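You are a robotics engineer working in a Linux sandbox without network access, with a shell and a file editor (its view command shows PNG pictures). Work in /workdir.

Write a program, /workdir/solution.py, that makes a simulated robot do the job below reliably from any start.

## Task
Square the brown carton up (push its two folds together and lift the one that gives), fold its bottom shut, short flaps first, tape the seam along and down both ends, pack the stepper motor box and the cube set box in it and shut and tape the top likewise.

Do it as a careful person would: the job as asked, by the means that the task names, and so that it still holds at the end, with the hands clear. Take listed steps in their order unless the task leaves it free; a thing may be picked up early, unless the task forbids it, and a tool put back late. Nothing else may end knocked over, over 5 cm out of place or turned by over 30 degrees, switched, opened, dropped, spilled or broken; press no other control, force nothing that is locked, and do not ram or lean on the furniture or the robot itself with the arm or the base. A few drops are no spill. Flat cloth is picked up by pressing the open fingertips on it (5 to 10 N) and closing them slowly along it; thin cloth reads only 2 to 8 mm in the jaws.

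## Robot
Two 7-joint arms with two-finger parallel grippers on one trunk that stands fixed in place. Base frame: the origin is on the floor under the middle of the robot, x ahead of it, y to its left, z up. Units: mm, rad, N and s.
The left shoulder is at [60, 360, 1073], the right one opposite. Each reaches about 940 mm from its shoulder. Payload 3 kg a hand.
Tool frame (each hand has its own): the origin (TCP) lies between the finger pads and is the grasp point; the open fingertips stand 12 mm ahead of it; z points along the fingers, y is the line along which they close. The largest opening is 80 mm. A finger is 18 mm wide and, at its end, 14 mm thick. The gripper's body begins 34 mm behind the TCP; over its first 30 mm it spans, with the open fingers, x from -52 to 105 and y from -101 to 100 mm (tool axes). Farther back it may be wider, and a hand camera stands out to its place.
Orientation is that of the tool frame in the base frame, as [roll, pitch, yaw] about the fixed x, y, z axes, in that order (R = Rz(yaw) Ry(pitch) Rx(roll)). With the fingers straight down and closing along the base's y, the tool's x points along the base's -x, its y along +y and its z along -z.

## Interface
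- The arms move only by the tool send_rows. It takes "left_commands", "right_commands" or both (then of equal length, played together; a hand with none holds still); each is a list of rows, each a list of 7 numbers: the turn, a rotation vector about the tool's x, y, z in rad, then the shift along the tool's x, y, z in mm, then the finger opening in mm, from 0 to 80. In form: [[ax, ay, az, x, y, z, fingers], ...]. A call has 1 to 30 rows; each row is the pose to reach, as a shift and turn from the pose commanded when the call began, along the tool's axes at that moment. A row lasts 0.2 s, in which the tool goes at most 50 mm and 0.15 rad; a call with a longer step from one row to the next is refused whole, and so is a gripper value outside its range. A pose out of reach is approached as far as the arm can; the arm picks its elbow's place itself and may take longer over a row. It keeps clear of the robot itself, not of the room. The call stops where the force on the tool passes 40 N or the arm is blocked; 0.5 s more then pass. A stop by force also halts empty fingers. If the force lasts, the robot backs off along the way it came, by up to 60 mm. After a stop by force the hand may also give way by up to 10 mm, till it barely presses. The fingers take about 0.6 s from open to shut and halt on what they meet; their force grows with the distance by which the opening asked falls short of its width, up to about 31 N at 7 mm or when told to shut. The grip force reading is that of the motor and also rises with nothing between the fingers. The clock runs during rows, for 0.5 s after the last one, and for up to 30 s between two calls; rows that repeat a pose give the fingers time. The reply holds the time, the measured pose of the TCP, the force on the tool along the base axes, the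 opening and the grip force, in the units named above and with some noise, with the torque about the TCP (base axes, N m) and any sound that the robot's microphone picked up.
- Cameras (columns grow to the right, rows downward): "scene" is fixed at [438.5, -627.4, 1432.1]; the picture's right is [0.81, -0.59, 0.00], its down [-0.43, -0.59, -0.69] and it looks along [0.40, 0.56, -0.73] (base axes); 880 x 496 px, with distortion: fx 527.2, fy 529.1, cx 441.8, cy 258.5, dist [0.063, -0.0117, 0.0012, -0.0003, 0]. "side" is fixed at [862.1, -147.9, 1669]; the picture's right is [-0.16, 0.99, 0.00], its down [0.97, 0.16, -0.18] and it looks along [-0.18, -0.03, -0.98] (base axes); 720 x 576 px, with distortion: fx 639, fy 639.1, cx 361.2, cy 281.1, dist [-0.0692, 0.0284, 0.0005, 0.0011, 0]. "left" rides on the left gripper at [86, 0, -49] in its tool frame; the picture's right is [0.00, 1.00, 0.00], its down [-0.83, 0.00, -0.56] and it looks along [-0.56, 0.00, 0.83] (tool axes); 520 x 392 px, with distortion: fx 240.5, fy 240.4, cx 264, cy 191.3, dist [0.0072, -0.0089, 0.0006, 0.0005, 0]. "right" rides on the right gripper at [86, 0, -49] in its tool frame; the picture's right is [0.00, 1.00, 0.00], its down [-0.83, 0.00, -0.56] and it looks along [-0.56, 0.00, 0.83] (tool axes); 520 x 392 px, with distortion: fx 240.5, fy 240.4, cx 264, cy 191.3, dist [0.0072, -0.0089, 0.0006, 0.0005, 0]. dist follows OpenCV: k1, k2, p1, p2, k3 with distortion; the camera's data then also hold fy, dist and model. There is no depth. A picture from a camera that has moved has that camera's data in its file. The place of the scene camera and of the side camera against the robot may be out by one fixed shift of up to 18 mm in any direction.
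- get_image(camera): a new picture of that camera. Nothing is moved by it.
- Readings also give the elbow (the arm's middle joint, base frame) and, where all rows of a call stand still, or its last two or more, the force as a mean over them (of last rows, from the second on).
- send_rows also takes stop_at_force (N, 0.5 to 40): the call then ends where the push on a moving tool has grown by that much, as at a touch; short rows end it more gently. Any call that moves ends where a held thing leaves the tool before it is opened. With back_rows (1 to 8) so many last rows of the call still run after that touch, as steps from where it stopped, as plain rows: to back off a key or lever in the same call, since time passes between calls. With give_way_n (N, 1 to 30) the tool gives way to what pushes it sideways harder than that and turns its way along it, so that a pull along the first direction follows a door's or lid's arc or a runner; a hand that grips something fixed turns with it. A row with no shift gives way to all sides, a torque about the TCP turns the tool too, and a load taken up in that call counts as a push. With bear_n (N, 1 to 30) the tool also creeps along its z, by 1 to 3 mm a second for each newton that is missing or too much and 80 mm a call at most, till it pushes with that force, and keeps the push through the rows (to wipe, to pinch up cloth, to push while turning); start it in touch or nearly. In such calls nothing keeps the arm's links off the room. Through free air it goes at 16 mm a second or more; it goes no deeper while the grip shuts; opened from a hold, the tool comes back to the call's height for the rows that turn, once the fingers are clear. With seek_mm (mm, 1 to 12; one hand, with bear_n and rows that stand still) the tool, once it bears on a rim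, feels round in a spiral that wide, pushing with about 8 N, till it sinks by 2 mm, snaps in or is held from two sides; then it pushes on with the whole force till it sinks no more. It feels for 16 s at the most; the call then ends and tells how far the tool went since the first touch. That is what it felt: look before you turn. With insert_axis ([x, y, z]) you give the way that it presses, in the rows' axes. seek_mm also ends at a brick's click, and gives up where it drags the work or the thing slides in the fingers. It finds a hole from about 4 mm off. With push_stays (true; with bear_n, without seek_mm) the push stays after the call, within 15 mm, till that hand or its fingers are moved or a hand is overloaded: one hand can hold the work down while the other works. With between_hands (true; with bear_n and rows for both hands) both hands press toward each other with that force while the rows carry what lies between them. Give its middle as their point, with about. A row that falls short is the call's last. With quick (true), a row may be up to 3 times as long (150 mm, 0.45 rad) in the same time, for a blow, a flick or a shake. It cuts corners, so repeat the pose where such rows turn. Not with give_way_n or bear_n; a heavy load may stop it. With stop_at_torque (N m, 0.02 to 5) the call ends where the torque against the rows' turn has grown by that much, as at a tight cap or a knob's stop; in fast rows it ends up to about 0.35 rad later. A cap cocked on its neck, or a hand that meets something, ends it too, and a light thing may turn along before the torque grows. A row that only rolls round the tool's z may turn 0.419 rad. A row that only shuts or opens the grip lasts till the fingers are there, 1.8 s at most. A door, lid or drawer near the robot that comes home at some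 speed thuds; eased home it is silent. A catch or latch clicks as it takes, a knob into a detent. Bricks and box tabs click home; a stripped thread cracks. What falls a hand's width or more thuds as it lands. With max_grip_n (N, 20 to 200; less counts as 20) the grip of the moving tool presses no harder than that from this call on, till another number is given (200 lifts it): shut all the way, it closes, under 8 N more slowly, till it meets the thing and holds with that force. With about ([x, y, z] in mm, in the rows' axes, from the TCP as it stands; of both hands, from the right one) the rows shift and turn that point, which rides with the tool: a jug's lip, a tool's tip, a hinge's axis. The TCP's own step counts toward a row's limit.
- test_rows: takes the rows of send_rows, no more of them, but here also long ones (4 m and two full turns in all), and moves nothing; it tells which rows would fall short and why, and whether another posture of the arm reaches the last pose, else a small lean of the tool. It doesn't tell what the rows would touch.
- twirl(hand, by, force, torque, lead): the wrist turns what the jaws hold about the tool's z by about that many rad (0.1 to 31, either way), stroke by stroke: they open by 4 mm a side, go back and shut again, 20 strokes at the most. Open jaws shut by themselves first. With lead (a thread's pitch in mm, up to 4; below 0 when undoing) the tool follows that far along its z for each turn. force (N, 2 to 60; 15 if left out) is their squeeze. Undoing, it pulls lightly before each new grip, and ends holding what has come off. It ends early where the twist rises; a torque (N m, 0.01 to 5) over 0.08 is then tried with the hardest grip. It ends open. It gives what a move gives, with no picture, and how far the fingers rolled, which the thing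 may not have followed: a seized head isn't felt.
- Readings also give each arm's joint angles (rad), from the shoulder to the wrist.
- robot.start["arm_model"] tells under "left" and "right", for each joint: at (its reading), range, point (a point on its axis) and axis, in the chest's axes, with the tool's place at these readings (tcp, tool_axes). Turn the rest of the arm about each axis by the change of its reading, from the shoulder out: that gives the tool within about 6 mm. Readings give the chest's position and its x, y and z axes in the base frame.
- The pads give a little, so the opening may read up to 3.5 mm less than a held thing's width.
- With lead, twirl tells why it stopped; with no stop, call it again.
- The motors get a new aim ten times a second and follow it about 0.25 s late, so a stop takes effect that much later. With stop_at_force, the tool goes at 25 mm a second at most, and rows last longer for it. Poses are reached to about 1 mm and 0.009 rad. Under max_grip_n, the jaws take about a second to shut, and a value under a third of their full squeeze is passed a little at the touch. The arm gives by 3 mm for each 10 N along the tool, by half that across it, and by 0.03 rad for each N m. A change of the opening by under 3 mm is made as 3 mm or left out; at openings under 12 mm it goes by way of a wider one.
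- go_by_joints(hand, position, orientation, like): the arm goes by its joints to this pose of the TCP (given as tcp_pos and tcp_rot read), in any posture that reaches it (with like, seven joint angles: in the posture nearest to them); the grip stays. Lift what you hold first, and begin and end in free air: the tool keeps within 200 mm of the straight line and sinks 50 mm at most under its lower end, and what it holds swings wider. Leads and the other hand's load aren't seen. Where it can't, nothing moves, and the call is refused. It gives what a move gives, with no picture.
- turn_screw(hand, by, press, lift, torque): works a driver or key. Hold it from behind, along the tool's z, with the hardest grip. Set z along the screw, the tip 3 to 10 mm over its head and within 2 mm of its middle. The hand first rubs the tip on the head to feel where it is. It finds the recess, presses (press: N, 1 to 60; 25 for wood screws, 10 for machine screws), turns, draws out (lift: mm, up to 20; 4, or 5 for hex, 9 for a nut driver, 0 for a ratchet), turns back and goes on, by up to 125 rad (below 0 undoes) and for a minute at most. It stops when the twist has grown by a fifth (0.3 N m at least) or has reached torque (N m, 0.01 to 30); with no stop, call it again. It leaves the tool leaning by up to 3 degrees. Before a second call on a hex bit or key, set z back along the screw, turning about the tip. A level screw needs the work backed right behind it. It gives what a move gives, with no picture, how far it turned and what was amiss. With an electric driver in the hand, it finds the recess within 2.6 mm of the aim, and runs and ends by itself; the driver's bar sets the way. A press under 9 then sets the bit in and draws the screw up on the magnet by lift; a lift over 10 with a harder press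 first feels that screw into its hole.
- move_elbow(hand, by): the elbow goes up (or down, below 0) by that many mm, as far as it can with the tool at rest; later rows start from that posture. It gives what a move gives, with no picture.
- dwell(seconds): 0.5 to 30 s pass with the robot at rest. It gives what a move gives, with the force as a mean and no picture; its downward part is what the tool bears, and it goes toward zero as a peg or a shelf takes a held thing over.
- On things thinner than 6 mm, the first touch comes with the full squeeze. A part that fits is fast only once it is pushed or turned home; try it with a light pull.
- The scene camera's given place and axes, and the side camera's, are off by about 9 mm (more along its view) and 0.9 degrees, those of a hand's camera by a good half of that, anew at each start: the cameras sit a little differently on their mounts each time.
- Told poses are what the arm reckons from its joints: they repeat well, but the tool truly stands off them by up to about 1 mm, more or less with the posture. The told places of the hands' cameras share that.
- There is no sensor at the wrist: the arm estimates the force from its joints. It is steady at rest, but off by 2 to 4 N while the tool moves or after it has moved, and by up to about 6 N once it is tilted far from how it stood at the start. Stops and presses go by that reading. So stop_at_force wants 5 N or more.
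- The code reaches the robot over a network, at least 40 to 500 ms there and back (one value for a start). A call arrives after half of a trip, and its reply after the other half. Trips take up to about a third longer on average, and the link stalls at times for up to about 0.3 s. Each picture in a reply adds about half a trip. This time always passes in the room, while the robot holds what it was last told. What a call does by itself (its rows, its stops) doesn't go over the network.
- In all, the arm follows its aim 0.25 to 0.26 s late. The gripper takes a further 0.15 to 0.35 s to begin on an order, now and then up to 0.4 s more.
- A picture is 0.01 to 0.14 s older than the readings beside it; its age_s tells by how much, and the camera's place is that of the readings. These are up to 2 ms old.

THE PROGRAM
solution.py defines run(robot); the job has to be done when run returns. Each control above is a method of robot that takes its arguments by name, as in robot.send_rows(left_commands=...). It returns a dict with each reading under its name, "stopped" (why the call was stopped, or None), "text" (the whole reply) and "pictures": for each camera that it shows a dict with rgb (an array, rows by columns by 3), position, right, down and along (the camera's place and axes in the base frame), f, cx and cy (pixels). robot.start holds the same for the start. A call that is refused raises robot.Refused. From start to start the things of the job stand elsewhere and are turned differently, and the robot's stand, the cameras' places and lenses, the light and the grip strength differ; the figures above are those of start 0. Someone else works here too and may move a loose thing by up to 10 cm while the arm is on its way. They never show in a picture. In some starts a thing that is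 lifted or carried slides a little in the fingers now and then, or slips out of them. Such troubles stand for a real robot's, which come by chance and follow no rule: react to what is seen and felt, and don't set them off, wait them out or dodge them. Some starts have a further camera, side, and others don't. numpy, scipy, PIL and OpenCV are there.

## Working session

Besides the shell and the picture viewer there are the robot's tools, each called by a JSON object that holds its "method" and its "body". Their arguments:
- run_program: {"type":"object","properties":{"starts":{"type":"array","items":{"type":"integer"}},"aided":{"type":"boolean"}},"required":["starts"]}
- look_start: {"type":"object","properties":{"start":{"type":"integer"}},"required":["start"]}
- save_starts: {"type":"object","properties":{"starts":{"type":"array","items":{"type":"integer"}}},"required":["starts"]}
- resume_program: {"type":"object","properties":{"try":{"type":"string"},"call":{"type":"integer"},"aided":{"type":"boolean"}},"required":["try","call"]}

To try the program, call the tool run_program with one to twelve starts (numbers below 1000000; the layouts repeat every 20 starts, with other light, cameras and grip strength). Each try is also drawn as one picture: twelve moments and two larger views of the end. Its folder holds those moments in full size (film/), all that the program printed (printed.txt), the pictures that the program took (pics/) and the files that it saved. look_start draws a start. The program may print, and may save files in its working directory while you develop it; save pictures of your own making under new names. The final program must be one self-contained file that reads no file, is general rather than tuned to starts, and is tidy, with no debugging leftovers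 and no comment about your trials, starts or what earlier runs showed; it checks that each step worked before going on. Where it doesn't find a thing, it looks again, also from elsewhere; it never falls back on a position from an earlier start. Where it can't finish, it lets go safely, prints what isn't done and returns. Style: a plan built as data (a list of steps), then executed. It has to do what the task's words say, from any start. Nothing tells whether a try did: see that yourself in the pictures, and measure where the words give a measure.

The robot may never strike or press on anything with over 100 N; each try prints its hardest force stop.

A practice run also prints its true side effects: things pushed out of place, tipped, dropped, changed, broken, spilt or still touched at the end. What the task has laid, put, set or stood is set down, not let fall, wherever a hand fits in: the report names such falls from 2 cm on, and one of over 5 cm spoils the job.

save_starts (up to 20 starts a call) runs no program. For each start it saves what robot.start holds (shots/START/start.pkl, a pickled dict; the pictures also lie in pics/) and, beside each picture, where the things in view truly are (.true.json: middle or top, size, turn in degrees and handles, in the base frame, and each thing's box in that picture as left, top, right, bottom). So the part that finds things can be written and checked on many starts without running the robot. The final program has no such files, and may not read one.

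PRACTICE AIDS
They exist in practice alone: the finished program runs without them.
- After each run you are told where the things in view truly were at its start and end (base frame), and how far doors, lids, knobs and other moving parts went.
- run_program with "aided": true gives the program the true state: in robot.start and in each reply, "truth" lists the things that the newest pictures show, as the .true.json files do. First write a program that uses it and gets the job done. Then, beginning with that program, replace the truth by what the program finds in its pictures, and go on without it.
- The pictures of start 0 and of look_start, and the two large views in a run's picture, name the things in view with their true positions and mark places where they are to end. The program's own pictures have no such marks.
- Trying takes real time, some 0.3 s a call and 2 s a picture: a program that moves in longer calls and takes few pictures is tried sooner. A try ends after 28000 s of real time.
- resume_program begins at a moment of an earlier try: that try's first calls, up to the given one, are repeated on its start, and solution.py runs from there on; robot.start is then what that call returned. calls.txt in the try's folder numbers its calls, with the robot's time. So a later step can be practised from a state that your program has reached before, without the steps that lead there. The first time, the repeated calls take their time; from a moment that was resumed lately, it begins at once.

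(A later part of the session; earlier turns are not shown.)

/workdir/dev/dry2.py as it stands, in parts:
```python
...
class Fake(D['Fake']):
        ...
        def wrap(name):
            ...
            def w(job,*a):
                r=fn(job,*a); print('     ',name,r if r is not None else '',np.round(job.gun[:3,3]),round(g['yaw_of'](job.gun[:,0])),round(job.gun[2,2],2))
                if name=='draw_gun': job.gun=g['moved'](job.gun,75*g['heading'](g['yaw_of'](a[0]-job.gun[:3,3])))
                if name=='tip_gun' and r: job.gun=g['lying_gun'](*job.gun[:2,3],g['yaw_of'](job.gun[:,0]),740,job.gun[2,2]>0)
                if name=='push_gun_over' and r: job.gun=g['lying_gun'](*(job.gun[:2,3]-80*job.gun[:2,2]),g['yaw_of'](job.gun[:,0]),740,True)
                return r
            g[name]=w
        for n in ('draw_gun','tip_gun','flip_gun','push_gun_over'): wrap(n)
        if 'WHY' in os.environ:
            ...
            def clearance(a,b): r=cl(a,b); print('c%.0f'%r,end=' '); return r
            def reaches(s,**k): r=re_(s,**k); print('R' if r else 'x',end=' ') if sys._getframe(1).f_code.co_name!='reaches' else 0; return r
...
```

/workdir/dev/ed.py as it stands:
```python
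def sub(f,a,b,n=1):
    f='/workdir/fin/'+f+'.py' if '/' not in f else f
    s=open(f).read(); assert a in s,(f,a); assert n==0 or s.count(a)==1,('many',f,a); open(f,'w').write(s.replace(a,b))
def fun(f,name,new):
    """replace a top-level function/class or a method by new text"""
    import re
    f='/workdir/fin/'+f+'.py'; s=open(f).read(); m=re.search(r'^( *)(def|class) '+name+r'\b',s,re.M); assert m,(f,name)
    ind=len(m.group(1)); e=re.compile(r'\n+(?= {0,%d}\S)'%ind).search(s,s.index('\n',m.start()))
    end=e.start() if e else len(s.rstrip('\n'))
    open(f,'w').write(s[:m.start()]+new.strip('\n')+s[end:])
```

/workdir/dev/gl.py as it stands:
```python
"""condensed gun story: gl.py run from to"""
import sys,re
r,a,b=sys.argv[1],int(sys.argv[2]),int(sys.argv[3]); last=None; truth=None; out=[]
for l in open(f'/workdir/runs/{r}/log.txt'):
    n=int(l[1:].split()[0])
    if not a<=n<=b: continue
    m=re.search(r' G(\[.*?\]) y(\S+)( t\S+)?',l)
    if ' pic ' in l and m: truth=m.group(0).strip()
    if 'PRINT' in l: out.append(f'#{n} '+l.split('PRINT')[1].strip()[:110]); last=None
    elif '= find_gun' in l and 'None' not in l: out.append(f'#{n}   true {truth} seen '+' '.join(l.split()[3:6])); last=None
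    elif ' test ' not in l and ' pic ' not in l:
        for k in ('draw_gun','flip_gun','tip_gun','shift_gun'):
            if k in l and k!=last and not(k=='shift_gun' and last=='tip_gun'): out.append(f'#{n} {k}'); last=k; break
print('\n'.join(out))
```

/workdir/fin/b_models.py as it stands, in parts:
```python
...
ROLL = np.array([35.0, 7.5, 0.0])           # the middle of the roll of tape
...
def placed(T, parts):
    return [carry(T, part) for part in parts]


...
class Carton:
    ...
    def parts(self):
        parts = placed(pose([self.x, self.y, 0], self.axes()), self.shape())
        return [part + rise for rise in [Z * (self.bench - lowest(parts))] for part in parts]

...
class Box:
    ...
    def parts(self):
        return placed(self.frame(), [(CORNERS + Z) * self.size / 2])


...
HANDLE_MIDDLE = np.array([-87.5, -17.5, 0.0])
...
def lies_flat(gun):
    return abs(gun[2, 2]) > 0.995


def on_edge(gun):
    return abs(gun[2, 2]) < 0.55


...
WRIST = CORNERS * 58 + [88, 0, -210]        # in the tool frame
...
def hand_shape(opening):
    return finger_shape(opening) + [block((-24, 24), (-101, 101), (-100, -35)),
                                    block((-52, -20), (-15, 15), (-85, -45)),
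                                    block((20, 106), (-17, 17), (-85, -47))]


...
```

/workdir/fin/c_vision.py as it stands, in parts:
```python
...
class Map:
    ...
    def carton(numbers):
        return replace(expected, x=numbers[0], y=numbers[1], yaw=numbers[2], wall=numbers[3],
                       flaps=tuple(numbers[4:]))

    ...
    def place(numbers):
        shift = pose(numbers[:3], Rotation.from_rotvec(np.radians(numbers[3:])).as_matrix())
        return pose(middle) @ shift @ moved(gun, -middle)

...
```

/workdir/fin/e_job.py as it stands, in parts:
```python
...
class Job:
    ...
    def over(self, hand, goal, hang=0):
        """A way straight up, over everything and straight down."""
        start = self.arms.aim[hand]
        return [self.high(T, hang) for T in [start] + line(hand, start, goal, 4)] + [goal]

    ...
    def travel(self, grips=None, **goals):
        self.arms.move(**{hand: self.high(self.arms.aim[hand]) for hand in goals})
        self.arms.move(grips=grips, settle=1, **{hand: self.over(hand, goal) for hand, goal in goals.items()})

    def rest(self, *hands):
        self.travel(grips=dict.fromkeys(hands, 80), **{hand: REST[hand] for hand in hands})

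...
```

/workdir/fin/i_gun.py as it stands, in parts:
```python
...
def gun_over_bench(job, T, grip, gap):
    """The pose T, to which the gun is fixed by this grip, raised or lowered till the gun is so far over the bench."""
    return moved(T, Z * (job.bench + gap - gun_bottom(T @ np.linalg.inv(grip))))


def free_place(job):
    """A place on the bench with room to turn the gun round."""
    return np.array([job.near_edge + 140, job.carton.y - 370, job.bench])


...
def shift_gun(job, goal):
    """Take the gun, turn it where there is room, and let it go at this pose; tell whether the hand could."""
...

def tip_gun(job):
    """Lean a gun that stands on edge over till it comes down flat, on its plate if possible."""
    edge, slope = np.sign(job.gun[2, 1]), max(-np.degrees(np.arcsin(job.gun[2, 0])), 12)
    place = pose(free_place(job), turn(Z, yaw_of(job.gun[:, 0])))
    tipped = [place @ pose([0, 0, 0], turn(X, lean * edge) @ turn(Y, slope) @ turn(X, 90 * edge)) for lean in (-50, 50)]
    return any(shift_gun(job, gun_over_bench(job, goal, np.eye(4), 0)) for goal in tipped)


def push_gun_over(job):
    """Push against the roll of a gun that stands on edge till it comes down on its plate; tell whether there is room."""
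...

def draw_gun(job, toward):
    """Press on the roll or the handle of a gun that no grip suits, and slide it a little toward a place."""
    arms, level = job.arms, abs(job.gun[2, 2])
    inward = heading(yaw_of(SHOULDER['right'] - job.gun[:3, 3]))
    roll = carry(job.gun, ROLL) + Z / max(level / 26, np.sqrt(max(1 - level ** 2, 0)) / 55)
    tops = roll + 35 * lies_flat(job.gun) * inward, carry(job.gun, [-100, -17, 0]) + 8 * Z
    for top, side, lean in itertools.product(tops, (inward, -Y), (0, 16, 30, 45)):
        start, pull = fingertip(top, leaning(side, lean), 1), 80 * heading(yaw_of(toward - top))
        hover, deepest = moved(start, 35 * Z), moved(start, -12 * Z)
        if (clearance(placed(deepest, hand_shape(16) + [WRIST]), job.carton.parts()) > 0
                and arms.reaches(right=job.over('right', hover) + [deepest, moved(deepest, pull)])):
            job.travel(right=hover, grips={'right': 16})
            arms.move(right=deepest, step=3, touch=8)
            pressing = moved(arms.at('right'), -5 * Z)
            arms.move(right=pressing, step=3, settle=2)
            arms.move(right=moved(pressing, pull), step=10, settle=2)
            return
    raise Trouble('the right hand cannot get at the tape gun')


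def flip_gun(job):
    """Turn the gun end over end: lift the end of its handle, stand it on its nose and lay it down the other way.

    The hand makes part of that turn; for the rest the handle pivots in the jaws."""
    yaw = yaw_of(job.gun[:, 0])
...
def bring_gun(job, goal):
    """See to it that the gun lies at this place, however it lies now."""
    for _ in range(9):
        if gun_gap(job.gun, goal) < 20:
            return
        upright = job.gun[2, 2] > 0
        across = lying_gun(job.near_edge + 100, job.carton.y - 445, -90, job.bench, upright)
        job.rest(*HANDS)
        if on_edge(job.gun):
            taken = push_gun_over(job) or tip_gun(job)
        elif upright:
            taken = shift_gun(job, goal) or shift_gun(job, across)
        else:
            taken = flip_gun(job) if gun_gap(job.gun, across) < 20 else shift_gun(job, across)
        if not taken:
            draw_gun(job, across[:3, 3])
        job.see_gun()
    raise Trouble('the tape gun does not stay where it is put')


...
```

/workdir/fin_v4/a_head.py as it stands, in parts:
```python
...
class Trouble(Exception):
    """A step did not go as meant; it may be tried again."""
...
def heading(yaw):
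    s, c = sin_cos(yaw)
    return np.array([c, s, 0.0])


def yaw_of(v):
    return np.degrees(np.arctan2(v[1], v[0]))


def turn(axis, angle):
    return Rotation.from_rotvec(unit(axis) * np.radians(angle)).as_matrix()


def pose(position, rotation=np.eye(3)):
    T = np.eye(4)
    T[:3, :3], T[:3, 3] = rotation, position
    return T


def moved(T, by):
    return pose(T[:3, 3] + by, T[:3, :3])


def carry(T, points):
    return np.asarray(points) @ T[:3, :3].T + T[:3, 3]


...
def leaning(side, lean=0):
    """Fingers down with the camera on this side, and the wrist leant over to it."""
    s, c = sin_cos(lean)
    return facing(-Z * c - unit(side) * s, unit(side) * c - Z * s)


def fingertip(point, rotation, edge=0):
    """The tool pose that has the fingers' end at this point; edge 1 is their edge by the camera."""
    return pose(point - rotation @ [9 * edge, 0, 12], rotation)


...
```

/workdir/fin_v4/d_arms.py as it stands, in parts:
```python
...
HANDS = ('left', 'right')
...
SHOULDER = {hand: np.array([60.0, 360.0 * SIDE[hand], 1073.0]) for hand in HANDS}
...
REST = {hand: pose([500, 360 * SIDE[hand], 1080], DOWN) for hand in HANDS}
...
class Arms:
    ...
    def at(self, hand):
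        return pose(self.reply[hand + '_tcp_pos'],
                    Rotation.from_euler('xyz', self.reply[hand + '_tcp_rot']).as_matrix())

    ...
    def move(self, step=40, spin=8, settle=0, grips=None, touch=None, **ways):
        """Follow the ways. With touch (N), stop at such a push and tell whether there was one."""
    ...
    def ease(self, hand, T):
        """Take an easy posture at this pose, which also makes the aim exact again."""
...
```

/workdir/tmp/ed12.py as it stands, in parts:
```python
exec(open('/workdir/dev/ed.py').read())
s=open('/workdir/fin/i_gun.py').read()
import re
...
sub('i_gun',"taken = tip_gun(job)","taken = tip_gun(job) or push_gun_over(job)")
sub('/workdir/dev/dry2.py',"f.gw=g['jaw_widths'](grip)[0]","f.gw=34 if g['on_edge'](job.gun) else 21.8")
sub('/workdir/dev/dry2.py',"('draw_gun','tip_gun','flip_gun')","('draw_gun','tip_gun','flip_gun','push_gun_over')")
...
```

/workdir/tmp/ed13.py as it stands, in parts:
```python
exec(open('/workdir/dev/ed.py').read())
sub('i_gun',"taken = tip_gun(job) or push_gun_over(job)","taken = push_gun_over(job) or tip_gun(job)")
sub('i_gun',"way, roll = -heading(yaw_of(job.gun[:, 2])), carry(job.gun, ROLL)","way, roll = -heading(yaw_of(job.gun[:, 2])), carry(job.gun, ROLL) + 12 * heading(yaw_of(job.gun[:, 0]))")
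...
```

{"method": "run_program", "body": {"starts": [20,24,27,26,31,39], "aided": true}}

```text
start 20: the program ran to its end; ended at 867 s after 425 calls; force stops 0; side effects: kit gun on the floor; picture: runs/048_start20/film.png
truly, at the start (base frame, mm): brown carton middle [774.0, -180.0, 742.0], turned -122.0 degrees; stepper motor box middle [830.0, -15.0, 765.0], turned 98.0 degrees; brown carton inside top [740.0, -159.0, 813.0], turned -122.0 degrees; cube set box middle [712.0, 57.0, 755.0], turned 45.0 degrees; brown carton right bottom flap middle [618.0, -284.0, 744.0], turned to -0.0 degrees (shut 90.0, open 0.0); brown carton back bottom flap middle [631.0, -256.0, 751.0], turned to 0.0 degrees (shut 90.0, open 0.0); brown carton right wall middle [684.0, -325.0, 744.0], turned to 2.0 degrees (shut 90.0, open 0.0); brown carton back wall middle [700.0, -299.0, 751.0], turned to 178.0 degrees (shut 90.0, open 0.0); brown carton front bottom flap middle [705.0, -137.0, 742.0], turned to 0.0 degrees (shut 90.0, open 0.0); brown carton right top flap middle [749.0, -365.0, 744.0], turned to -0.0 degrees (shut 90.0, open 0.0); brown carton back top flap middle [769.0, -342.0, 751.0], turned to 0.0 degrees (shut 90.0, open 0.0); brown carton left bottom flap middle [724.0, -114.0, 748.0], turned to 0.0 degrees (shut 90.0, open 0.0); brown carton left wall middle [790.0, -155.0, 748.0], turned to 2.0 degrees (shut 90.0, open 0.0)
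truly, at the end (base frame, mm): brown carton middle [705.0, 0.0, 856.0], turned 166.0 degrees; stepper motor box middle [794.0, 247.0, 765.0], turned 0.0 degrees; brown carton inside top [688.0, -69.0, 896.0], turned 166.0 degrees; cube set box middle [644.0, 247.0, 755.0], turned 0.0 degrees; brown carton back bottom flap middle [671.0, -110.0, 923.0], turned to 53.3 degrees (shut 90.0, open 0.0); brown carton back wall middle [664.0, -138.0, 856.0], turned to 92.8 degrees (shut 90.0, open 0.0); brown carton right bottom flap middle [620.0, -54.0, 895.0], turned to 95.2 degrees (shut 90.0, open 0.0); brown carton right wall middle [585.0, -44.0, 856.0], turned to 87.2 degrees (shut 90.0, open 0.0); brown carton back top flap middle [664.0, -137.0, 775.0], turned to 0.7 degrees (shut 90.0, open 0.0); brown carton left bottom flap middle [749.0, -83.0, 895.0], turned to 94.7 degrees (shut 90.0, open 0.0); brown carton front bottom flap middle [698.0, -28.0, 923.0], turned to 53.2 degrees (shut 90.0, open 0.0); brown carton right top flap middle [585.0, -44.0, 779.0], turned to 0.0 degrees (shut 90.0, open 0.0); brown carton left wall middle [783.0, -93.0, 856.0], turned to 87.2 degrees (shut 90.0, open 0.0)
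truly, parts that move: brown carton right bottom flap turns from 90 (shut) to 0 (open) degrees: -0 at the start, -0 to 157.1 on the way, 95.2 at the end; brown carton back bottom flap turns from 90 (shut) to 0 (open) degrees: 0 at the start, -52.3 to 90.5 on the way, 53.3 at the end; brown carton right wall turns from 90 (shut) to 0 (open) degrees: 2 at the start, 2 to 135 on the way, 87.2 at the end; brown carton back wall turns from 90 (shut) to 0 (open) degrees: 178 at the start, 45 to 178 on the way, 92.8 at the end; brown carton front bottom flap turns from 90 (shut) to 0 (open) degrees: 0 at the start, -51.5 to 90.5 on the way, 53.2 at the end; brown carton right top flap turns from 90 (shut) to 0 (open) degrees: -0 at the start, -0 to -0 on the way, 0 at the end; brown carton back top flap turns from 90 (shut) to 0 (open) degrees: 0 at the start, -1.7 to 1.2 on the way, 0.7 at the end; brown carton left bottom flap turns from 90 (shut) to 0 (open) degrees: 0 at the start, 0 to 156.2 on the way, 94.7 at the end
#41 Trouble (move the boxes out of the way): the grip on the cube set box is bad.
#228 Trouble (tape the bottom): injected drop 9.5.
#234 Trouble (taking the gun away): the tape gun is not in the jaws.
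#264 Trouble (tape the bottom): injected drop 10.1.
#292 Trouble (ready the gun for the bottom): the tape gun is not to be seen.
#318 Trouble (ready the gun for the bottom): the tape gun is not to be seen.
#344 Trouble (ready the gun for the bottom): the tape gun is not to be seen.
#370 Trouble (ready the gun for the bottom): the tape gun is not to be seen.
#396 Trouble (ready the gun for the bottom): the tape gun is not to be seen.
#422 Trouble (ready the gun for the bottom): the tape gun is not to be seen.
#425 Not done: ready the gun for the bottom; tape the bottom; leave the gun in its place; check the bottom tape; turn the carton over; spread the long top flaps; pack the step

start 24: the program ran to its end; ended at 1497 s after 951 calls; force stops 0; side effects: none; picture: runs/048_start24/film.png
truly, at the start (base frame, mm): brown carton middle [761.0, -119.0, 742.0], turned -106.0 degrees; stepper motor box middle [909.0, 163.0, 765.0], turned 34.0 degrees; brown carton inside top [723.0, -108.0, 813.0], turned -106.0 degrees; cube set box middle [679.0, 76.0, 755.0], turned -87.0 degrees; brown carton right bottom flap middle [639.0, -261.0, 744.0], turned to -0.0 degrees (shut 90.0, open 0.0); brown carton back bottom flap middle [644.0, -231.0, 751.0], turned to 0.0 degrees (shut 90.0, open 0.0); brown carton back wall middle [722.0, -254.0, 751.0], turned to 178.0 degrees (shut 90.0, open 0.0); brown carton front bottom flap middle [683.0, -97.0, 742.0], turned to 0.0 degrees (shut 90.0, open 0.0); brown carton back top flap middle [800.0, -276.0, 751.0], turned to 0.0 degrees (shut 90.0, open 0.0); brown carton left bottom flap middle [695.0, -69.0, 748.0], turned to 0.0 degrees (shut 90.0, open 0.0); brown carton left wall middle [769.0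, -91.0, 748.0], turned to 2.0 degrees (shut 90.0, open 0.0); red tape gun middle [804.0, -451.0, 769.0], turned 4.0 degrees; brown carton front top flap middle [839.0, -142.0, 742.0], turned to 0.0 degrees (shut 90.0, open 0.0); brown carton left top flap middle [843.0, -112.0, 748.0], turned to 0.0 degrees (shut 90.0, open 0.0)
truly, at the end (base frame, mm): brown carton middle [710.0, 5.0, 856.0], turned 168.0 degrees; stepper motor box middle [646.0, 345.0, 765.0], turned -1.0 degrees; brown carton inside top [695.0, -66.0, 896.0], turned 168.0 degrees; cube set box middle [796.0, 346.0, 755.0], turned 180.0 degrees; brown carton back bottom flap middle [680.0, -107.0, 924.0], turned to 53.2 degrees (shut 90.0, open 0.0); brown carton back wall middle [674.0, -135.0, 856.0], turned to 92.8 degrees (shut 90.0, open 0.0); brown carton right bottom flap middle [627.0, -53.0, 895.0], turned to 95.3 degrees (shut 90.0, open 0.0); brown carton right wall middle [592.0, -44.0, 856.0], turned to 87.2 degrees (shut 90.0, open 0.0); brown carton back top flap middle [674.0, -134.0, 775.0], turned to 1.1 degrees (shut 90.0, open 0.0); brown carton front bottom flap middle [704.0, -23.0, 923.0], turned to 53.3 degrees (shut 90.0, open 0.0); brown carton left bottom flap middle [757.0, -77.0, 895.0], turned to 95.4 degrees (shut 90.0, open 0.0); brown carton right top flap middle [592.0, -44.0, 779.0], turned to 0.0 degrees (shut 90.0, open 0.0)
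truly, parts that move: brown carton right bottom flap turns from 90 (shut) to 0 (open) degrees: -0 at the start, -0 to 157.7 on the way, 95.3 at the end; brown carton back bottom flap turns from 90 (shut) to 0 (open) degrees: 0 at the start, -52.9 to 90.5 on the way, 53.2 at the end; brown carton back wall turns from 90 (shut) to 0 (open) degrees: 178 at the start, 45 to 178 on the way, 92.8 at the end; brown carton front bottom flap turns from 90 (shut) to 0 (open) degrees: 0 at the start, -51.6 to 90.5 on the way, 53.3 at the end; brown carton back top flap turns from 90 (shut) to 0 (open) degrees: 0 at the start, -1 to 2.7 on the way, 1.1 at the end; brown carton left bottom flap turns from 90 (shut) to 0 (open) degrees: 0 at the start, 0 to 157.7 on the way, 95.4 at the end; brown carton left wall turns from 90 (shut) to 0 (open) degrees: 2 at the start, 2 to 135 on the way, 87.2 at the end; brown carton front top flap turns from 90 (shut) to 0 (open) degrees: 0 at the start, -0.7 to 4.3 on the way, 1.1 at the end
#190 Trouble (tape the bottom): injected drop 9.0.
#230 Trouble (tape the bottom): injected drop 9.4.
#266 Trouble (tape the bottom): stopped in row 28 (right hand): the held thing left the tool.
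#318 Trouble (tape the bottom): injected drop 9.6.
#321 Trouble (taking the gun away): the tape gun is not in the jaws.
#600 Trouble (ready the gun for the bottom): the tape gun does not stay where it is put.
#843 Trouble (ready the gun for the bottom): stopped in row 25 (right hand): the arm was blocked (forearm on something outside).
#908 Trouble (tape the bottom): injected drop 8.2.

start 27: the program ran to its end; ended at 2770 s after 1765 calls; force stops 1, the hardest at 40 N; side effects: none; picture: runs/048_start27/film.png
truly, at the start (base frame, mm): brown carton middle [757.0, -136.0, 742.0], turned -91.0 degrees; stepper motor box middle [874.0, 112.0, 765.0], turned 76.0 degrees; brown carton inside top [718.0, -135.0, 813.0], turned -91.0 degrees; cube set box middle [721.0, 61.0, 755.0], turned 60.0 degrees; brown carton back bottom flap middle [673.0, -274.0, 751.0], turned to 0.0 degrees (shut 90.0, open 0.0); brown carton right bottom flap middle [676.0, -304.0, 744.0], turned to -0.0 degrees (shut 90.0, open 0.0); brown carton front bottom flap middle [676.0, -134.0, 742.0], turned to 0.0 degrees (shut 90.0, open 0.0); brown carton back wall middle [754.0, -276.0, 751.0], turned to 178.0 degrees (shut 90.0, open 0.0); brown carton right wall middle [753.0, -306.0, 744.0], turned to 2.0 degrees (shut 90.0, open 0.0); brown carton left bottom flap middle [681.0, -104.0, 748.0], turned to 0.0 degrees (shut 90.0, open 0.0)
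truly, at the end (base frame, mm): brown carton middle [706.0, -8.0, 856.0], turned 168.0 degrees; stepper motor box middle [645.0, 348.0, 765.0], turned 0.0 degrees; brown carton inside top [692.0, -79.0, 896.0], turned 168.0 degrees; cube set box middle [797.0, 347.0, 755.0], turned 0.0 degrees; brown carton back bottom flap middle [676.0, -120.0, 923.0], turned to 53.3 degrees (shut 90.0, open 0.0); brown carton back wall middle [671.0, -148.0, 856.0], turned to 92.8 degrees (shut 90.0, open 0.0); brown carton right bottom flap middle [623.0, -66.0, 895.0], turned to 95.1 degrees (shut 90.0, open 0.0); brown carton right wall middle [589.0, -58.0, 856.0], turned to 87.2 degrees (shut 90.0, open 0.0); brown carton back top flap middle [671.0, -147.0, 775.0], turned to 1.0 degrees (shut 90.0, open 0.0); brown carton front bottom flap middle [700.0, -36.0, 923.0], turned to 53.2 degrees (shut 90.0, open 0.0); brown carton left bottom flap middle [754.0, -90.0, 896.0], turned to 93.1 degrees (shut 90.0, open 0.0); brown carton right top flap middle [589.0, -57.0, 779.0], turned to 0.0 degrees (shut 90.0, open 0.0); brown carton left wall middle [788.0, -99.0, 856.0], turned to 87.2 degrees (shut 90.0, open 0.0)
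truly, parts that move: brown carton back bottom flap turns from 90 (shut) to 0 (open) degrees: 0 at the start, -52 to 90.5 on the way, 53.3 at the end; brown carton right bottom flap turns from 90 (shut) to 0 (open) degrees: -0 at the start, -0 to 157.7 on the way, 95.1 at the end; brown carton front bottom flap turns from 90 (shut) to 0 (open) degrees: 0 at the start, -51.8 to 90.4 on the way, 53.2 at the end; brown carton back wall turns from 90 (shut) to 0 (open) degrees: 178 at the start, 45 to 178 on the way, 92.8 at the end; brown carton right wall turns from 90 (shut) to 0 (open) degrees: 2 at the start, 2 to 135 on the way, 87.2 at the end; brown carton left bottom flap turns from 90 (shut) to 0 (open) degrees: 0 at the start, 0 to 154.4 on the way, 93.1 at the end; brown carton back top flap turns from 90 (shut) to 0 (open) degrees: 0 at the start, -0.9 to 7.4 on the way, 1 at the end; brown carton right top flap turns from 90 (shut) to 0 (open) degrees: -0 at the start, -0 to -0 on the way, 0 at the end
#189 Trouble (tape the bottom): injected drop 9.4.
#192 Trouble (taking the gun away): the tape gun is not in the jaws.
#469 Trouble (ready the gun for the bottom): the tape gun does not stay where it is put.
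#748 Trouble (ready the gun for the bottom): the tape gun does not stay where it is put.
#815 Trouble (ready the gun for the bottom): stopped in row 9 (right hand): the force on the tool passed its limit at 40 N (the readings are from after the stop).
#1112 Trouble (ready the gun for the bottom): the tape gun does not stay where it is put.
#1278 Trouble (ready the gun for the bottom): stopped in row 2 (right hand): the arm was blocked (forearm on something outside).
#1345 Trouble (tape the bottom): injected drop 10.0.
#1454 Trouble (tape the bottom): injected drop 8.8.
#1579 Trouble (tape the bottom): injected drop 10.1.
#1697 Trouble (tape the bottom): injected drop 10.5.

start 26: the program ran to its end; ended at 1061 s after 559 calls; force stops 0; side effects: none; picture: runs/048_start26/film.png
truly, at the start (base frame, mm): stepper motor box middle [932.0, 153.0, 765.0], turned 69.0 degrees; brown carton inside top [729.0, -127.0, 813.0], turned -105.0 degrees; cube set box middle [739.0, 56.0, 755.0], turned 32.0 degrees; brown carton back bottom flap middle [653.0, -252.0, 751.0], turned to 0.0 degrees (shut 90.0, open 0.0); brown carton right bottom flap middle [650.0, -282.0, 744.0], turned to -0.0 degrees (shut 90.0, open 0.0); brown carton front bottom flap middle [689.0, -117.0, 742.0], turned to 0.0 degrees (shut 90.0, open 0.0); brown carton back wall middle [732.0, -273.0, 751.0], turned to 178.0 degrees (shut 90.0, open 0.0); brown carton left bottom flap middle [700.0, -88.0, 748.0], turned to 0.0 degrees (shut 90.0, open 0.0); brown carton right wall middle [724.0, -302.0, 744.0], turned to 2.0 degrees (shut 90.0, open 0.0); brown carton left wall middle [775.0, -108.0, 748.0], turned to 2.0 degrees (shut 90.0, open 0.0)
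truly, at the end (base frame, mm): brown carton middle [711.0, -5.0, 856.0], turned 166.0 degrees; stepper motor box middle [794.0, 293.0, 765.0], turned 0.0 degrees; brown carton inside top [694.0, -74.0, 896.0], turned 166.0 degrees; cube set box middle [646.0, 292.0, 755.0], turned 0.0 degrees; brown carton back bottom flap middle [677.0, -115.0, 923.0], turned to 53.3 degrees (shut 90.0, open 0.0); brown carton back wall middle [670.0, -142.0, 856.0], turned to 92.8 degrees (shut 90.0, open 0.0); brown carton right bottom flap middle [626.0, -59.0, 895.0], turned to 95.5 degrees (shut 90.0, open 0.0); brown carton right wall middle [592.0, -49.0, 856.0], turned to 87.2 degrees (shut 90.0, open 0.0); brown carton back top flap middle [670.0, -142.0, 775.0], turned to 1.4 degrees (shut 90.0, open 0.0); brown carton left bottom flap middle [755.0, -88.0, 896.0], turned to 93.9 degrees (shut 90.0, open 0.0); brown carton front bottom flap middle [704.0, -33.0, 923.0], turned to 53.3 degrees (shut 90.0, open 0.0); brown carton right top flap middle [592.0, -49.0, 779.0], turned to 0.0 degrees (shut 90.0, open 0.0); brown carton left wall middle [789.0, -99.0, 856.0], turned to 87.2 degrees (shut 90.0, open 0.0)
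truly, parts that move: brown carton back bottom flap turns from 90 (shut) to 0 (open) degrees: 0 at the start, -53.7 to 90.5 on the way, 53.3 at the end; brown carton right bottom flap turns from 90 (shut) to 0 (open) degrees: -0 at the start, -0 to 158 on the way, 95.5 at the end; brown carton front bottom flap turns from 90 (shut) to 0 (open) degrees: 0 at the start, -51.6 to 90.4 on the way, 53.3 at the end; brown carton back wall turns from 90 (shut) to 0 (open) degrees: 178 at the start, 45 to 178 on the way, 92.8 at the end; brown carton left bottom flap turns from 90 (shut) to 0 (open) degrees: 0 at the start, 0 to 155.3 on the way, 93.9 at the end; brown carton right wall turns from 90 (shut) to 0 (open) degrees: 2 at the start, 2 to 135 on the way, 87.2 at the end; brown carton left wall turns from 90 (shut) to 0 (open) degrees: 2 at the start, 2 to 135 on the way, 87.2 at the end; brown carton right top flap turns from 90 (shut) to 0 (open) degrees: -0 at the start, -0 to -0 on the way, 0 at the end
#217 Trouble (tape the bottom): injected drop 8.0.
#268 Trouble (tape the bottom): injected drop 10.0.
#337 Trouble (tape the bottom): injected drop 8.2.
#387 Trouble (tape the bottom): injected drop 7.6.
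#438 Trouble (tape the bottom): injected drop 10.7.

start 31: the program ran to its end; ended at 1018 s after 470 calls; force stops 0; side effects: none; picture: runs/048_start31/film.png
truly, at the start (base frame, mm): brown carton middle [728.0, -37.0, 742.0], turned -101.0 degrees; stepper motor box middle [777.0, 125.0, 765.0], turned 148.0 degrees; brown carton inside top [689.0, -29.0, 813.0], turned -101.0 degrees; cube set box middle [738.0, 232.0, 755.0], turned -112.0 degrees; brown carton right bottom flap middle [619.0, -189.0, 744.0], turned to -0.0 degrees (shut 90.0, open 0.0); brown carton back bottom flap middle [621.0, -158.0, 751.0], turned to 0.0 degrees (shut 90.0, open 0.0); brown carton right wall middle [695.0, -204.0, 744.0], turned to 2.0 degrees (shut 90.0, open 0.0); brown carton back wall middle [701.0, -174.0, 751.0], turned to 178.0 degrees (shut 90.0, open 0.0); brown carton right top flap middle [771.0, -219.0, 744.0], turned to -0.0 degrees (shut 90.0, open 0.0); red tape gun middle [739.0, -426.0, 769.0], turned 11.0 degrees; brown carton back top flap middle [780.0, -190.0, 751.0], turned to 0.0 degrees (shut 90.0, open 0.0); brown carton front bottom flap middle [648.0, -21.0, 742.0], turned to 0.0 degrees (shut 90.0, open 0.0); brown carton left bottom flap middle [658.0, 8.0, 748.0], turned to 0.0 degrees (shut 90.0, open 0.0); brown carton left wall middle [734.0, -8.0, 748.0], turned to 2.0 degrees (shut 90.0, open 0.0); brown carton front top flap middle [808.0, -53.0, 742.0], turned to 0.0 degrees (shut 90.0, open 0.0); brown carton left top flap middle [810.0, -23.0, 748.0], turned to 0.0 degrees (shut 90.0, open 0.0)
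truly, at the end (base frame, mm): brown carton middle [703.0, -11.0, 856.0], turned 169.0 degrees; stepper motor box middle [790.0, 346.0, 765.0], turned 1.0 degrees; brown carton inside top [689.0, -82.0, 896.0], turned 169.0 degrees; cube set box middle [597.0, 347.0, 755.0], turned 180.0 degrees; brown carton back bottom flap middle [674.0, -123.0, 923.0], turned to 53.3 degrees (shut 90.0, open 0.0); brown carton back wall middle [668.0, -151.0, 856.0], turned to 92.8 degrees (shut 90.0, open 0.0); brown carton right bottom flap middle [620.0, -70.0, 895.0], turned to 95.4 degrees (shut 90.0, open 0.0); brown carton right wall middle [586.0, -61.0, 856.0], turned to 87.2 degrees (shut 90.0, open 0.0); brown carton back top flap middle [668.0, -150.0, 775.0], turned to 1.3 degrees (shut 90.0, open 0.0); brown carton front bottom flap middle [697.0, -39.0, 923.0], turned to 53.2 degrees (shut 90.0, open 0.0); brown carton left bottom flap middle [751.0, -93.0, 896.0], turned to 93.1 degrees (shut 90.0, open 0.0); red tape gun middle [740.0, -427.0, 769.0], turned 11.0 degrees; brown carton right top flap middle [586.0, -61.0, 779.0], turned to -0.0 degrees (shut 90.0, open 0.0); brown carton left wall middle [785.0, -101.0, 856.0], turned to 87.2 degrees (shut 90.0, open 0.0)
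truly, parts that move: brown carton right bottom flap turns from 90 (shut) to 0 (open) degrees: -0 at the start, -0 to 157.8 on the way, 95.4 at the end; brown carton back bottom flap turns from 90 (shut) to 0 (open) degrees: 0 at the start, -53.7 to 90.5 on the way, 53.3 at the end; brown carton right wall turns from 90 (shut) to 0 (open) degrees: 2 at the start, 2 to 135 on the way, 87.2 at the end; brown carton back wall turns from 90 (shut) to 0 (open) degrees: 178 at the start, 45 to 178 on the way, 92.8 at the end; brown carton right top flap turns from 90 (shut) to 0 (open) degrees: -0 at the start, -0 to -0 on the way, -0 at the end; brown carton back top flap turns from 90 (shut) to 0 (open) degrees: 0 at the start, -1.4 to 2.5 on the way, 1.3 at the end; brown carton front bottom flap turns from 90 (shut) to 0 (open) degrees: 0 at the start, -52.5 to 90.4 on the way, 53.2 at the end; brown carton left bottom flap turns from 90 (shut) to 0 (open) degrees: 0 at the start, 0 to 154.1 on the way, 93.1 at the end
#188 Trouble (tape the bottom): injected drop 7.9.
#231 Trouble (tape the bottom): stopped in row 30 (right hand): the held thing left the tool.
#295 Trouble (tape the bottom): injected drop 8.3.
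#345 Trouble (tape the bottom): injected drop 9.8.
#428 Trouble (tape the bottom): injected drop 8.1.

start 39: the program ran to its end; ended at 901 s after 482 calls; force stops 0; side effects: none; picture: runs/048_start39/film.png
truly, at the start (base frame, mm): brown carton middle [746.0, -254.0, 742.0], turned -89.0 degrees; stepper motor box middle [733.0, -12.0, 765.0], turned 77.0 degrees; brown carton inside top [706.0, -254.0, 813.0], turned -89.0 degrees; cube set box middle [632.0, 69.0, 755.0], turned 104.0 degrees; brown carton back bottom flap middle [666.0, -395.0, 751.0], turned to 0.0 degrees (shut 90.0, open 0.0); brown carton right bottom flap middle [670.0, -425.0, 744.0], turned to -0.0 degrees (shut 90.0, open 0.0); brown carton front bottom flap middle [665.0, -255.0, 742.0], turned to 0.0 degrees (shut 90.0, open 0.0); brown carton left bottom flap middle [668.0, -225.0, 748.0], turned to 0.0 degrees (shut 90.0, open 0.0); brown carton back wall middle [747.0, -394.0, 751.0], turned to 178.0 degrees (shut 90.0, open 0.0); brown carton right wall middle [748.0, -424.0, 744.0], turned to 2.0 degrees (shut 90.0, open 0.0); brown carton left wall middle [746.0, -224.0, 748.0], turned to 2.0 degrees (shut 90.0, open 0.0); brown carton back top flap middle [829.0, -393.0, 751.0], turned to 0.0 degrees (shut 90.0, open 0.0); brown carton right top flap middle [825.0, -423.0, 744.0], turned to -0.0 degrees (shut 90.0, open 0.0); red tape gun middle [744.0, -586.0, 769.0], turned 10.0 degrees; brown carton front top flap middle [827.0, -253.0, 742.0], turned to 0.0 degrees (shut 90.0, open 0.0); brown carton left top flap middle [823.0, -223.0, 748.0], turned to 0.0 degrees (shut 90.0, open 0.0)
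truly, at the end (base frame, mm): brown carton middle [708.0, 11.0, 856.0], turned 168.0 degrees; stepper motor box middle [796.0, 297.0, 765.0], turned -1.0 degrees; brown carton inside top [693.0, -60.0, 896.0], turned 168.0 degrees; cube set box middle [596.0, 297.0, 755.0], turned 0.0 degrees; brown carton back bottom flap middle [677.0, -100.0, 923.0], turned to 53.3 degrees (shut 90.0, open 0.0); brown carton back wall middle [671.0, -128.0, 856.0], turned to 92.8 degrees (shut 90.0, open 0.0); brown carton right bottom flap middle [624.0, -47.0, 895.0], turned to 95.2 degrees (shut 90.0, open 0.0); brown carton right wall middle [590.0, -38.0, 856.0], turned to 87.2 degrees (shut 90.0, open 0.0); brown carton back top flap middle [671.0, -128.0, 775.0], turned to 0.3 degrees (shut 90.0, open 0.0); brown carton left bottom flap middle [755.0, -71.0, 896.0], turned to 94.4 degrees (shut 90.0, open 0.0); brown carton front bottom flap middle [702.0, -17.0, 923.0], turned to 53.2 degrees (shut 90.0, open 0.0)
truly, parts that move: brown carton back bottom flap turns from 90 (shut) to 0 (open) degrees: 0 at the start, -50.5 to 90.5 on the way, 53.3 at the end; brown carton right bottom flap turns from 90 (shut) to 0 (open) degrees: -0 at the start, -0 to 157.5 on the way, 95.2 at the end; brown carton front bottom flap turns from 90 (shut) to 0 (open) degrees: 0 at the start, -51.8 to 90.5 on the way, 53.2 at the end; brown carton left bottom flap turns from 90 (shut) to 0 (open) degrees: 0 at the start, 0 to 156.1 on the way, 94.4 at the end; brown carton back wall turns from 90 (shut) to 0 (open) degrees: 178 at the start, 45 to 178 on the way, 92.8 at the end; brown carton right wall turns from 90 (shut) to 0 (open) degrees: 2 at the start, 2 to 135 on the way,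 87.2 at the end; brown carton left wall turns from 90 (shut) to 0 (open) degrees: 2 at the start, 2 to 135 on the way, 87.2 at the end; brown carton back top flap turns from 90 (shut) to 0 (open) degrees: 0 at the start, -1 to 2.3 on the way, 0.3 at the end
#189 Trouble (tape the bottom): injected drop 7.7.
#240 Trouble (tape the bottom): injected drop 10.4.
#318 Trouble (tape the bottom): injected drop 9.9.
#388 Trouble (tape the bottom): injected drop 9.8.
#394 Trouble (taking the gun away): the tape gun is not in the jaws.
#439 Trouble (tape the bottom): injected drop 7.8.
```

```bash
cd /workdir && sed -i "s/('draw_gun','flip_gun','tip_gun','shift_gun')/('draw_gun','flip_gun','tip_gun','push_gun_over','shift_gun')/" dev/gl.py && cat > gs.sh <<'EOF'
#!/bin/bash
python dev/gl.py $1 $2 $3 | awk '!/true/ || $3!=p {print} /true/{p=$3}' | cut -c1-110 | sed 's/Trouble (ready the gun for the [a-z]*)/T/; s/Trouble (tape the [a-z]*)/T/' | paste -sd'|' | sed 's/_gun|#[0-9]* *true/ ->/g; s/_over|#[0-9]* *true/ ->/g; s/ seen T[^|]*//g' | tr '|' '\n'
EOF
chmod +x gs.sh; ./gs.sh 048_start24 318 910 | awk 'NR<9 || NR>17'; echo; ./gs.sh 048_start27 189 1800 | awk 'NR<9 || NR>30'; grep -c push_gun runs/048*/log.txt
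```

```text
#318 T: injected drop 9.6.
#321 Trouble (taking the gun away): the tape gun is not in the jaws.
#339   true G[802,-275,789] y173.0 t90
#366 draw -> G[778,-343,789] y174.0 t90
#407 draw -> G[754,-417,789] y175.0 t90
#436 push_gun -> G[765,-361,789] y156.0 t90
#464 draw -> G[749,-413,789] y169.0 t90
#482 push_gun -> G[766,-361,789] y149.0 t90
#752 draw -> G[816,-444,789] y72.0 t90
#781 push_gun -> G[864,-463,789] y54.0 t90
#810 tip -> G[702,-410,767] y29.0 t175
#826 shift -> G[691,-505,767] y-90.0 t176
#843 flip_gun
#843 T: stopped in row 25 (right hand): the arm was blocked (forearm on s
#860 flip -> G[691,-518,769] y90.0
#879 shift -> G[804,-452,769] y5.0
#908 T: injected drop 8.2.

#189 T: injected drop 9.4.
#192 Trouble (taking the gun away): the tape gun is not in the jaws.
#210   true G[767,-307,789] y174.0 t90
#218 draw_gun
#250 draw -> G[752,-383,789] y175.0 t90
#291 draw -> G[737,-459,789] y175.0 t90
#320 push_gun -> G[751,-402,789] y155.0 t90
#336 push_gun -> G[777,-355,789] y136.0 t90
#933 draw_gun
#965 draw_gun
#995 draw -> G[775,-442,789] y130.0 t90
#1024 push_gun -> G[818,-410,789] y111.0 t90
#1054 draw_gun
#1086 draw -> G[771,-470,789] y112.0 t90
#1112 T: the tape gun does not stay where it is put.
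#1134 push_gun -> G[823,-455,789] y92.0 t90
#1150 push_gun -> G[873,-457,789] y74.0 t90
#1185 draw -> G[805,-488,789] y67.0 t90
#1214 push_gun -> G[852,-513,789] y48.0 t90
#1243 tip -> G[730,-458,767] y49.0 t176
#1259 shift -> G[691,-518,767] y-90.0 t176
#1276 flip_gun
#1278 T: stopped in row 2 (right hand): the arm was blocked (forearm on s
#1295 flip -> G[689,-531,769] y89.0
#1314 shift -> G[826,-551,769] y20.0
#1345 T: injected drop 10.0.
#1363   true G[705,-272,789] y165.0 t90
#1367 tip -> G[745,-438,767] y165.0 t176
#1387 shift -> G[691,-528,767] y-90.0 t176
#1404 flip -> G[691,-540,769] y89.0
#1423 shift -> G[828,-551,769] y20.0
#1454 T: injected drop 8.8.
#1472   true G[824,-249,767] y-88.0 t176
#1498 draw -> G[799,-306,767] y-82.0 t176
#1513 shift -> G[690,-528,767] y-90.0 t176
#1529 flip -> G[691,-540,769] y90.0
#1548 shift -> G[826,-550,769] y20.0
#1579 T: injected drop 10.1.
#1597   true G[731,-263,789] y168.0 t90
#1607 tip -> G[736,-453,767] y172.0 t176
#1631 shift -> G[691,-528,767] y-90.0 t176
#1647 flip -> G[692,-540,769] y90.0
#1666 shift -> G[828,-550,769] y20.0
#1697 T: injected drop 10.5.
#1712   true G[718,-205,769] y-178.0
#1726 draw -> G[729,-283,769] y-177.0
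#1742 shift -> G[830,-549,769] y20.0
runs/048_start20/log.txt:0
runs/048_start24/log.txt:18
runs/048_start26/log.txt:0
runs/048_start27/log.txt:24
runs/048_start31/log.txt:0
runs/048_start39/log.txt:0
```

```bash
cd /workdir && cat > tmp/ed14.py <<'EOF'
exec(open('/workdir/dev/ed.py').read())
import re
s=open('/workdir/fin/i_gun.py').read()
s=re.sub(r'def push_gun_over\(job\):.*?\n\n\n','',s,count=1,flags=re.S)
open('/workdir/fin/i_gun.py','w').write(s)
sub('i_gun',"taken = push_gun_over(job) or tip_gun(job)","taken = tip_gun(job)")
sub('i_gun','''        job.rest(*HANDS)
''','''        job.rest(*HANDS)
        job.arms.ease('right', REST['right'])
''')
fun('i_gun','tip_gun','''
def tip_gun(job):
    """Lean a gun that stands on edge over till it comes down flat, on its plate if possible."""
    edge, slope = np.sign(job.gun[2, 1]), max(-np.degrees(np.arcsin(job.gun[2, 0])), 12)
    tipped = [pose(free_place(job), turn(Z, yaw) @ turn(X, lean * edge) @ turn(Y, slope) @ turn(X, 90 * edge))
              for lean in (-50, 50) for yaw in (0, yaw_of(job.gun[:, 0]))]
    return any(shift_gun(job, gun_over_bench(job, goal, np.eye(4), 0)) for goal in tipped)
''')
fun('i_gun','draw_gun','''
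def draw_gun(job, toward):
    """Press on the roll or the handle of a gun that no grip suits, and slide it a little toward a place.

    One that stands on edge is also turned, so that its handle comes round to the right."""
    arms, level = job.arms, abs(job.gun[2, 2])
    inward = heading(yaw_of(SHOULDER['right'] - job.gun[:3, 3]))
    roll = carry(job.gun, ROLL) + Z / max(level / 26, np.sqrt(max(1 - level ** 2, 0)) / 55)
    tops = roll + 35 * lies_flat(job.gun) * inward, carry(job.gun, HANDLE_MIDDLE) + 8 * Z
    spin = np.clip(wrap(90 - yaw_of(job.gun[:, 0])), -35, 35) * on_edge(job.gun)
    for top, side, lean in itertools.product(tops, (inward, -Y), (0, 16, 30, 45)):
        start = fingertip(top, leaning(side, lean), 1)
        end = fingertip(top + 80 * heading(yaw_of(toward - top)), turn(Z, spin) @ start[:3, :3], 1)
        hover, deepest = moved(start, 35 * Z), [moved(T, -12 * Z) for T in (start, end)]
        if (all(clearance(placed(T, hand_shape(20) + [WRIST]), job.carton.parts()) > 0 for T in deepest)
                and arms.reaches(right=job.over('right', hover) + deepest)):
            job.travel(right=hover, grips={'right': 20})
            arms.move(right=deepest[0], step=3, touch=8)
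            sink = (arms.at('right')[2, 3] - start[2, 3] - 4) * Z
            arms.move(right=moved(start, sink), step=3, settle=2)
            arms.move(right=moved(end, sink), step=8, spin=4, settle=2)
            return
    raise Trouble('the right hand cannot get at the tape gun')
''')
sub('/workdir/dev/dry2.py',",'push_gun_over')",")")
sub('/workdir/dev/dry2.py',"if name=='draw_gun': job.gun=g['moved'](job.gun,75*g['heading'](g['yaw_of'](a[0]-job.gun[:3,3])))","if name=='draw_gun': job.gun=g['pose'](job.gun[:3,3]+75*g['heading'](g['yaw_of'](a[0]-job.gun[:3,3])),g['turn'](g['Z'],np.clip(g['wrap'](90-g['yaw_of'](job.gun[:,0])),-30,30)*g['on_edge'](job.gun))@job.gun[:3,:3])")
EOF
python tmp/ed14.py && DROP="802,-275,173,-90,-21 770,-283,-169,-90,-21 730,-480,-152,-90,-21 687,-279,-115,-90,-21 660,-400,150,-90,49 625,-253,170,-90,49 700,-270,20,90,-21" python dev/dry2.py 4 11 2>&1 | grep "^===\|DROP\|_gun [TF ]\|_over [TF]\|->\|Trouble\|BAD\|Error\|line" | grep -v "grip_gun\|False\|#" | cut -c1-100 | paste -sd' ' | sed 's/  */ /g; s/DROP/\nDROP/g'
```

```text
=== layout 4 
DROP 802.0 -275.0 173.0 -90.0 -21.0 draw_gun [ 802. -275. 790.] 173 0.0 draw_gun [ 773. -344. 790.] 143 0.0 tip_gun True [ 740. -440. 806.] 9 0.77 -> True 
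DROP 770.0 -283.0 -169.0 -90.0 -21.0 draw_gun [ 770. -283. 790.] -169 0.0 draw_gun [ 748. -355. 790.] 161 0.0 tip_gun True [ 740. -440. 804.] -9 -0.77 flip_gun True [ 700. -515. 769.] 90 1.0 -> True 
DROP 730.0 -480.0 -152.0 -90.0 -21.0 tip_gun True [ 740. -440. 806.] -143 0.77 -> True 
DROP 687.0 -279.0 -115.0 -90.0 -21.0 draw_gun [ 687. -279. 790.] -115 0.0 tip_gun True [ 740. -440. 806.] 9 0.77 -> True 
DROP 660.0 -400.0 150.0 -90.0 49.0 tip_gun True [ 740. -440. 817.] 41 0.77 -> True 
DROP 625.0 -253.0 170.0 -90.0 49.0 tip_gun True [ 740. -440. 817.] 41 0.77 -> True 
DROP 700.0 -270.0 20.0 90.0 -21.0 tip_gun True [ 740. -440. 820.] -9 0.77 -> True === layout 11 
DROP 802.0 -275.0 173.0 -90.0 -21.0 draw_gun [ 802. -275. 790.] 173 0.0 draw_gun [ 757. -335. 790.] 143 0.0 tip_gun True [ 660. -440. 806.] 9 0.77 -> True 
DROP 770.0 -283.0 -169.0 -90.0 -21.0 draw_gun [ 770. -283. 790.] -169 0.0 tip_gun True [ 660. -440. 806.] 9 0.77 -> True 
DROP 730.0 -480.0 -152.0 -90.0 -21.0 tip_gun True [ 660. -440. 806.] 9 0.77 -> True 
DROP 687.0 -279.0 -115.0 -90.0 -21.0 draw_gun [ 687. -279. 790.] -115 0.0 tip_gun True [ 660. -440. 806.] 9 0.77 -> True 
DROP 660.0 -400.0 150.0 -90.0 49.0 tip_gun True [ 660. -440. 817.] 41 0.77 -> True 
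DROP 625.0 -253.0 170.0 -90.0 49.0 tip_gun True [ 660. -440. 817.] 41 0.77 -> True 
DROP 700.0 -270.0 20.0 90.0 -21.0 tip_gun True [ 660. -440. 820.] -9 0.77 -> True
```

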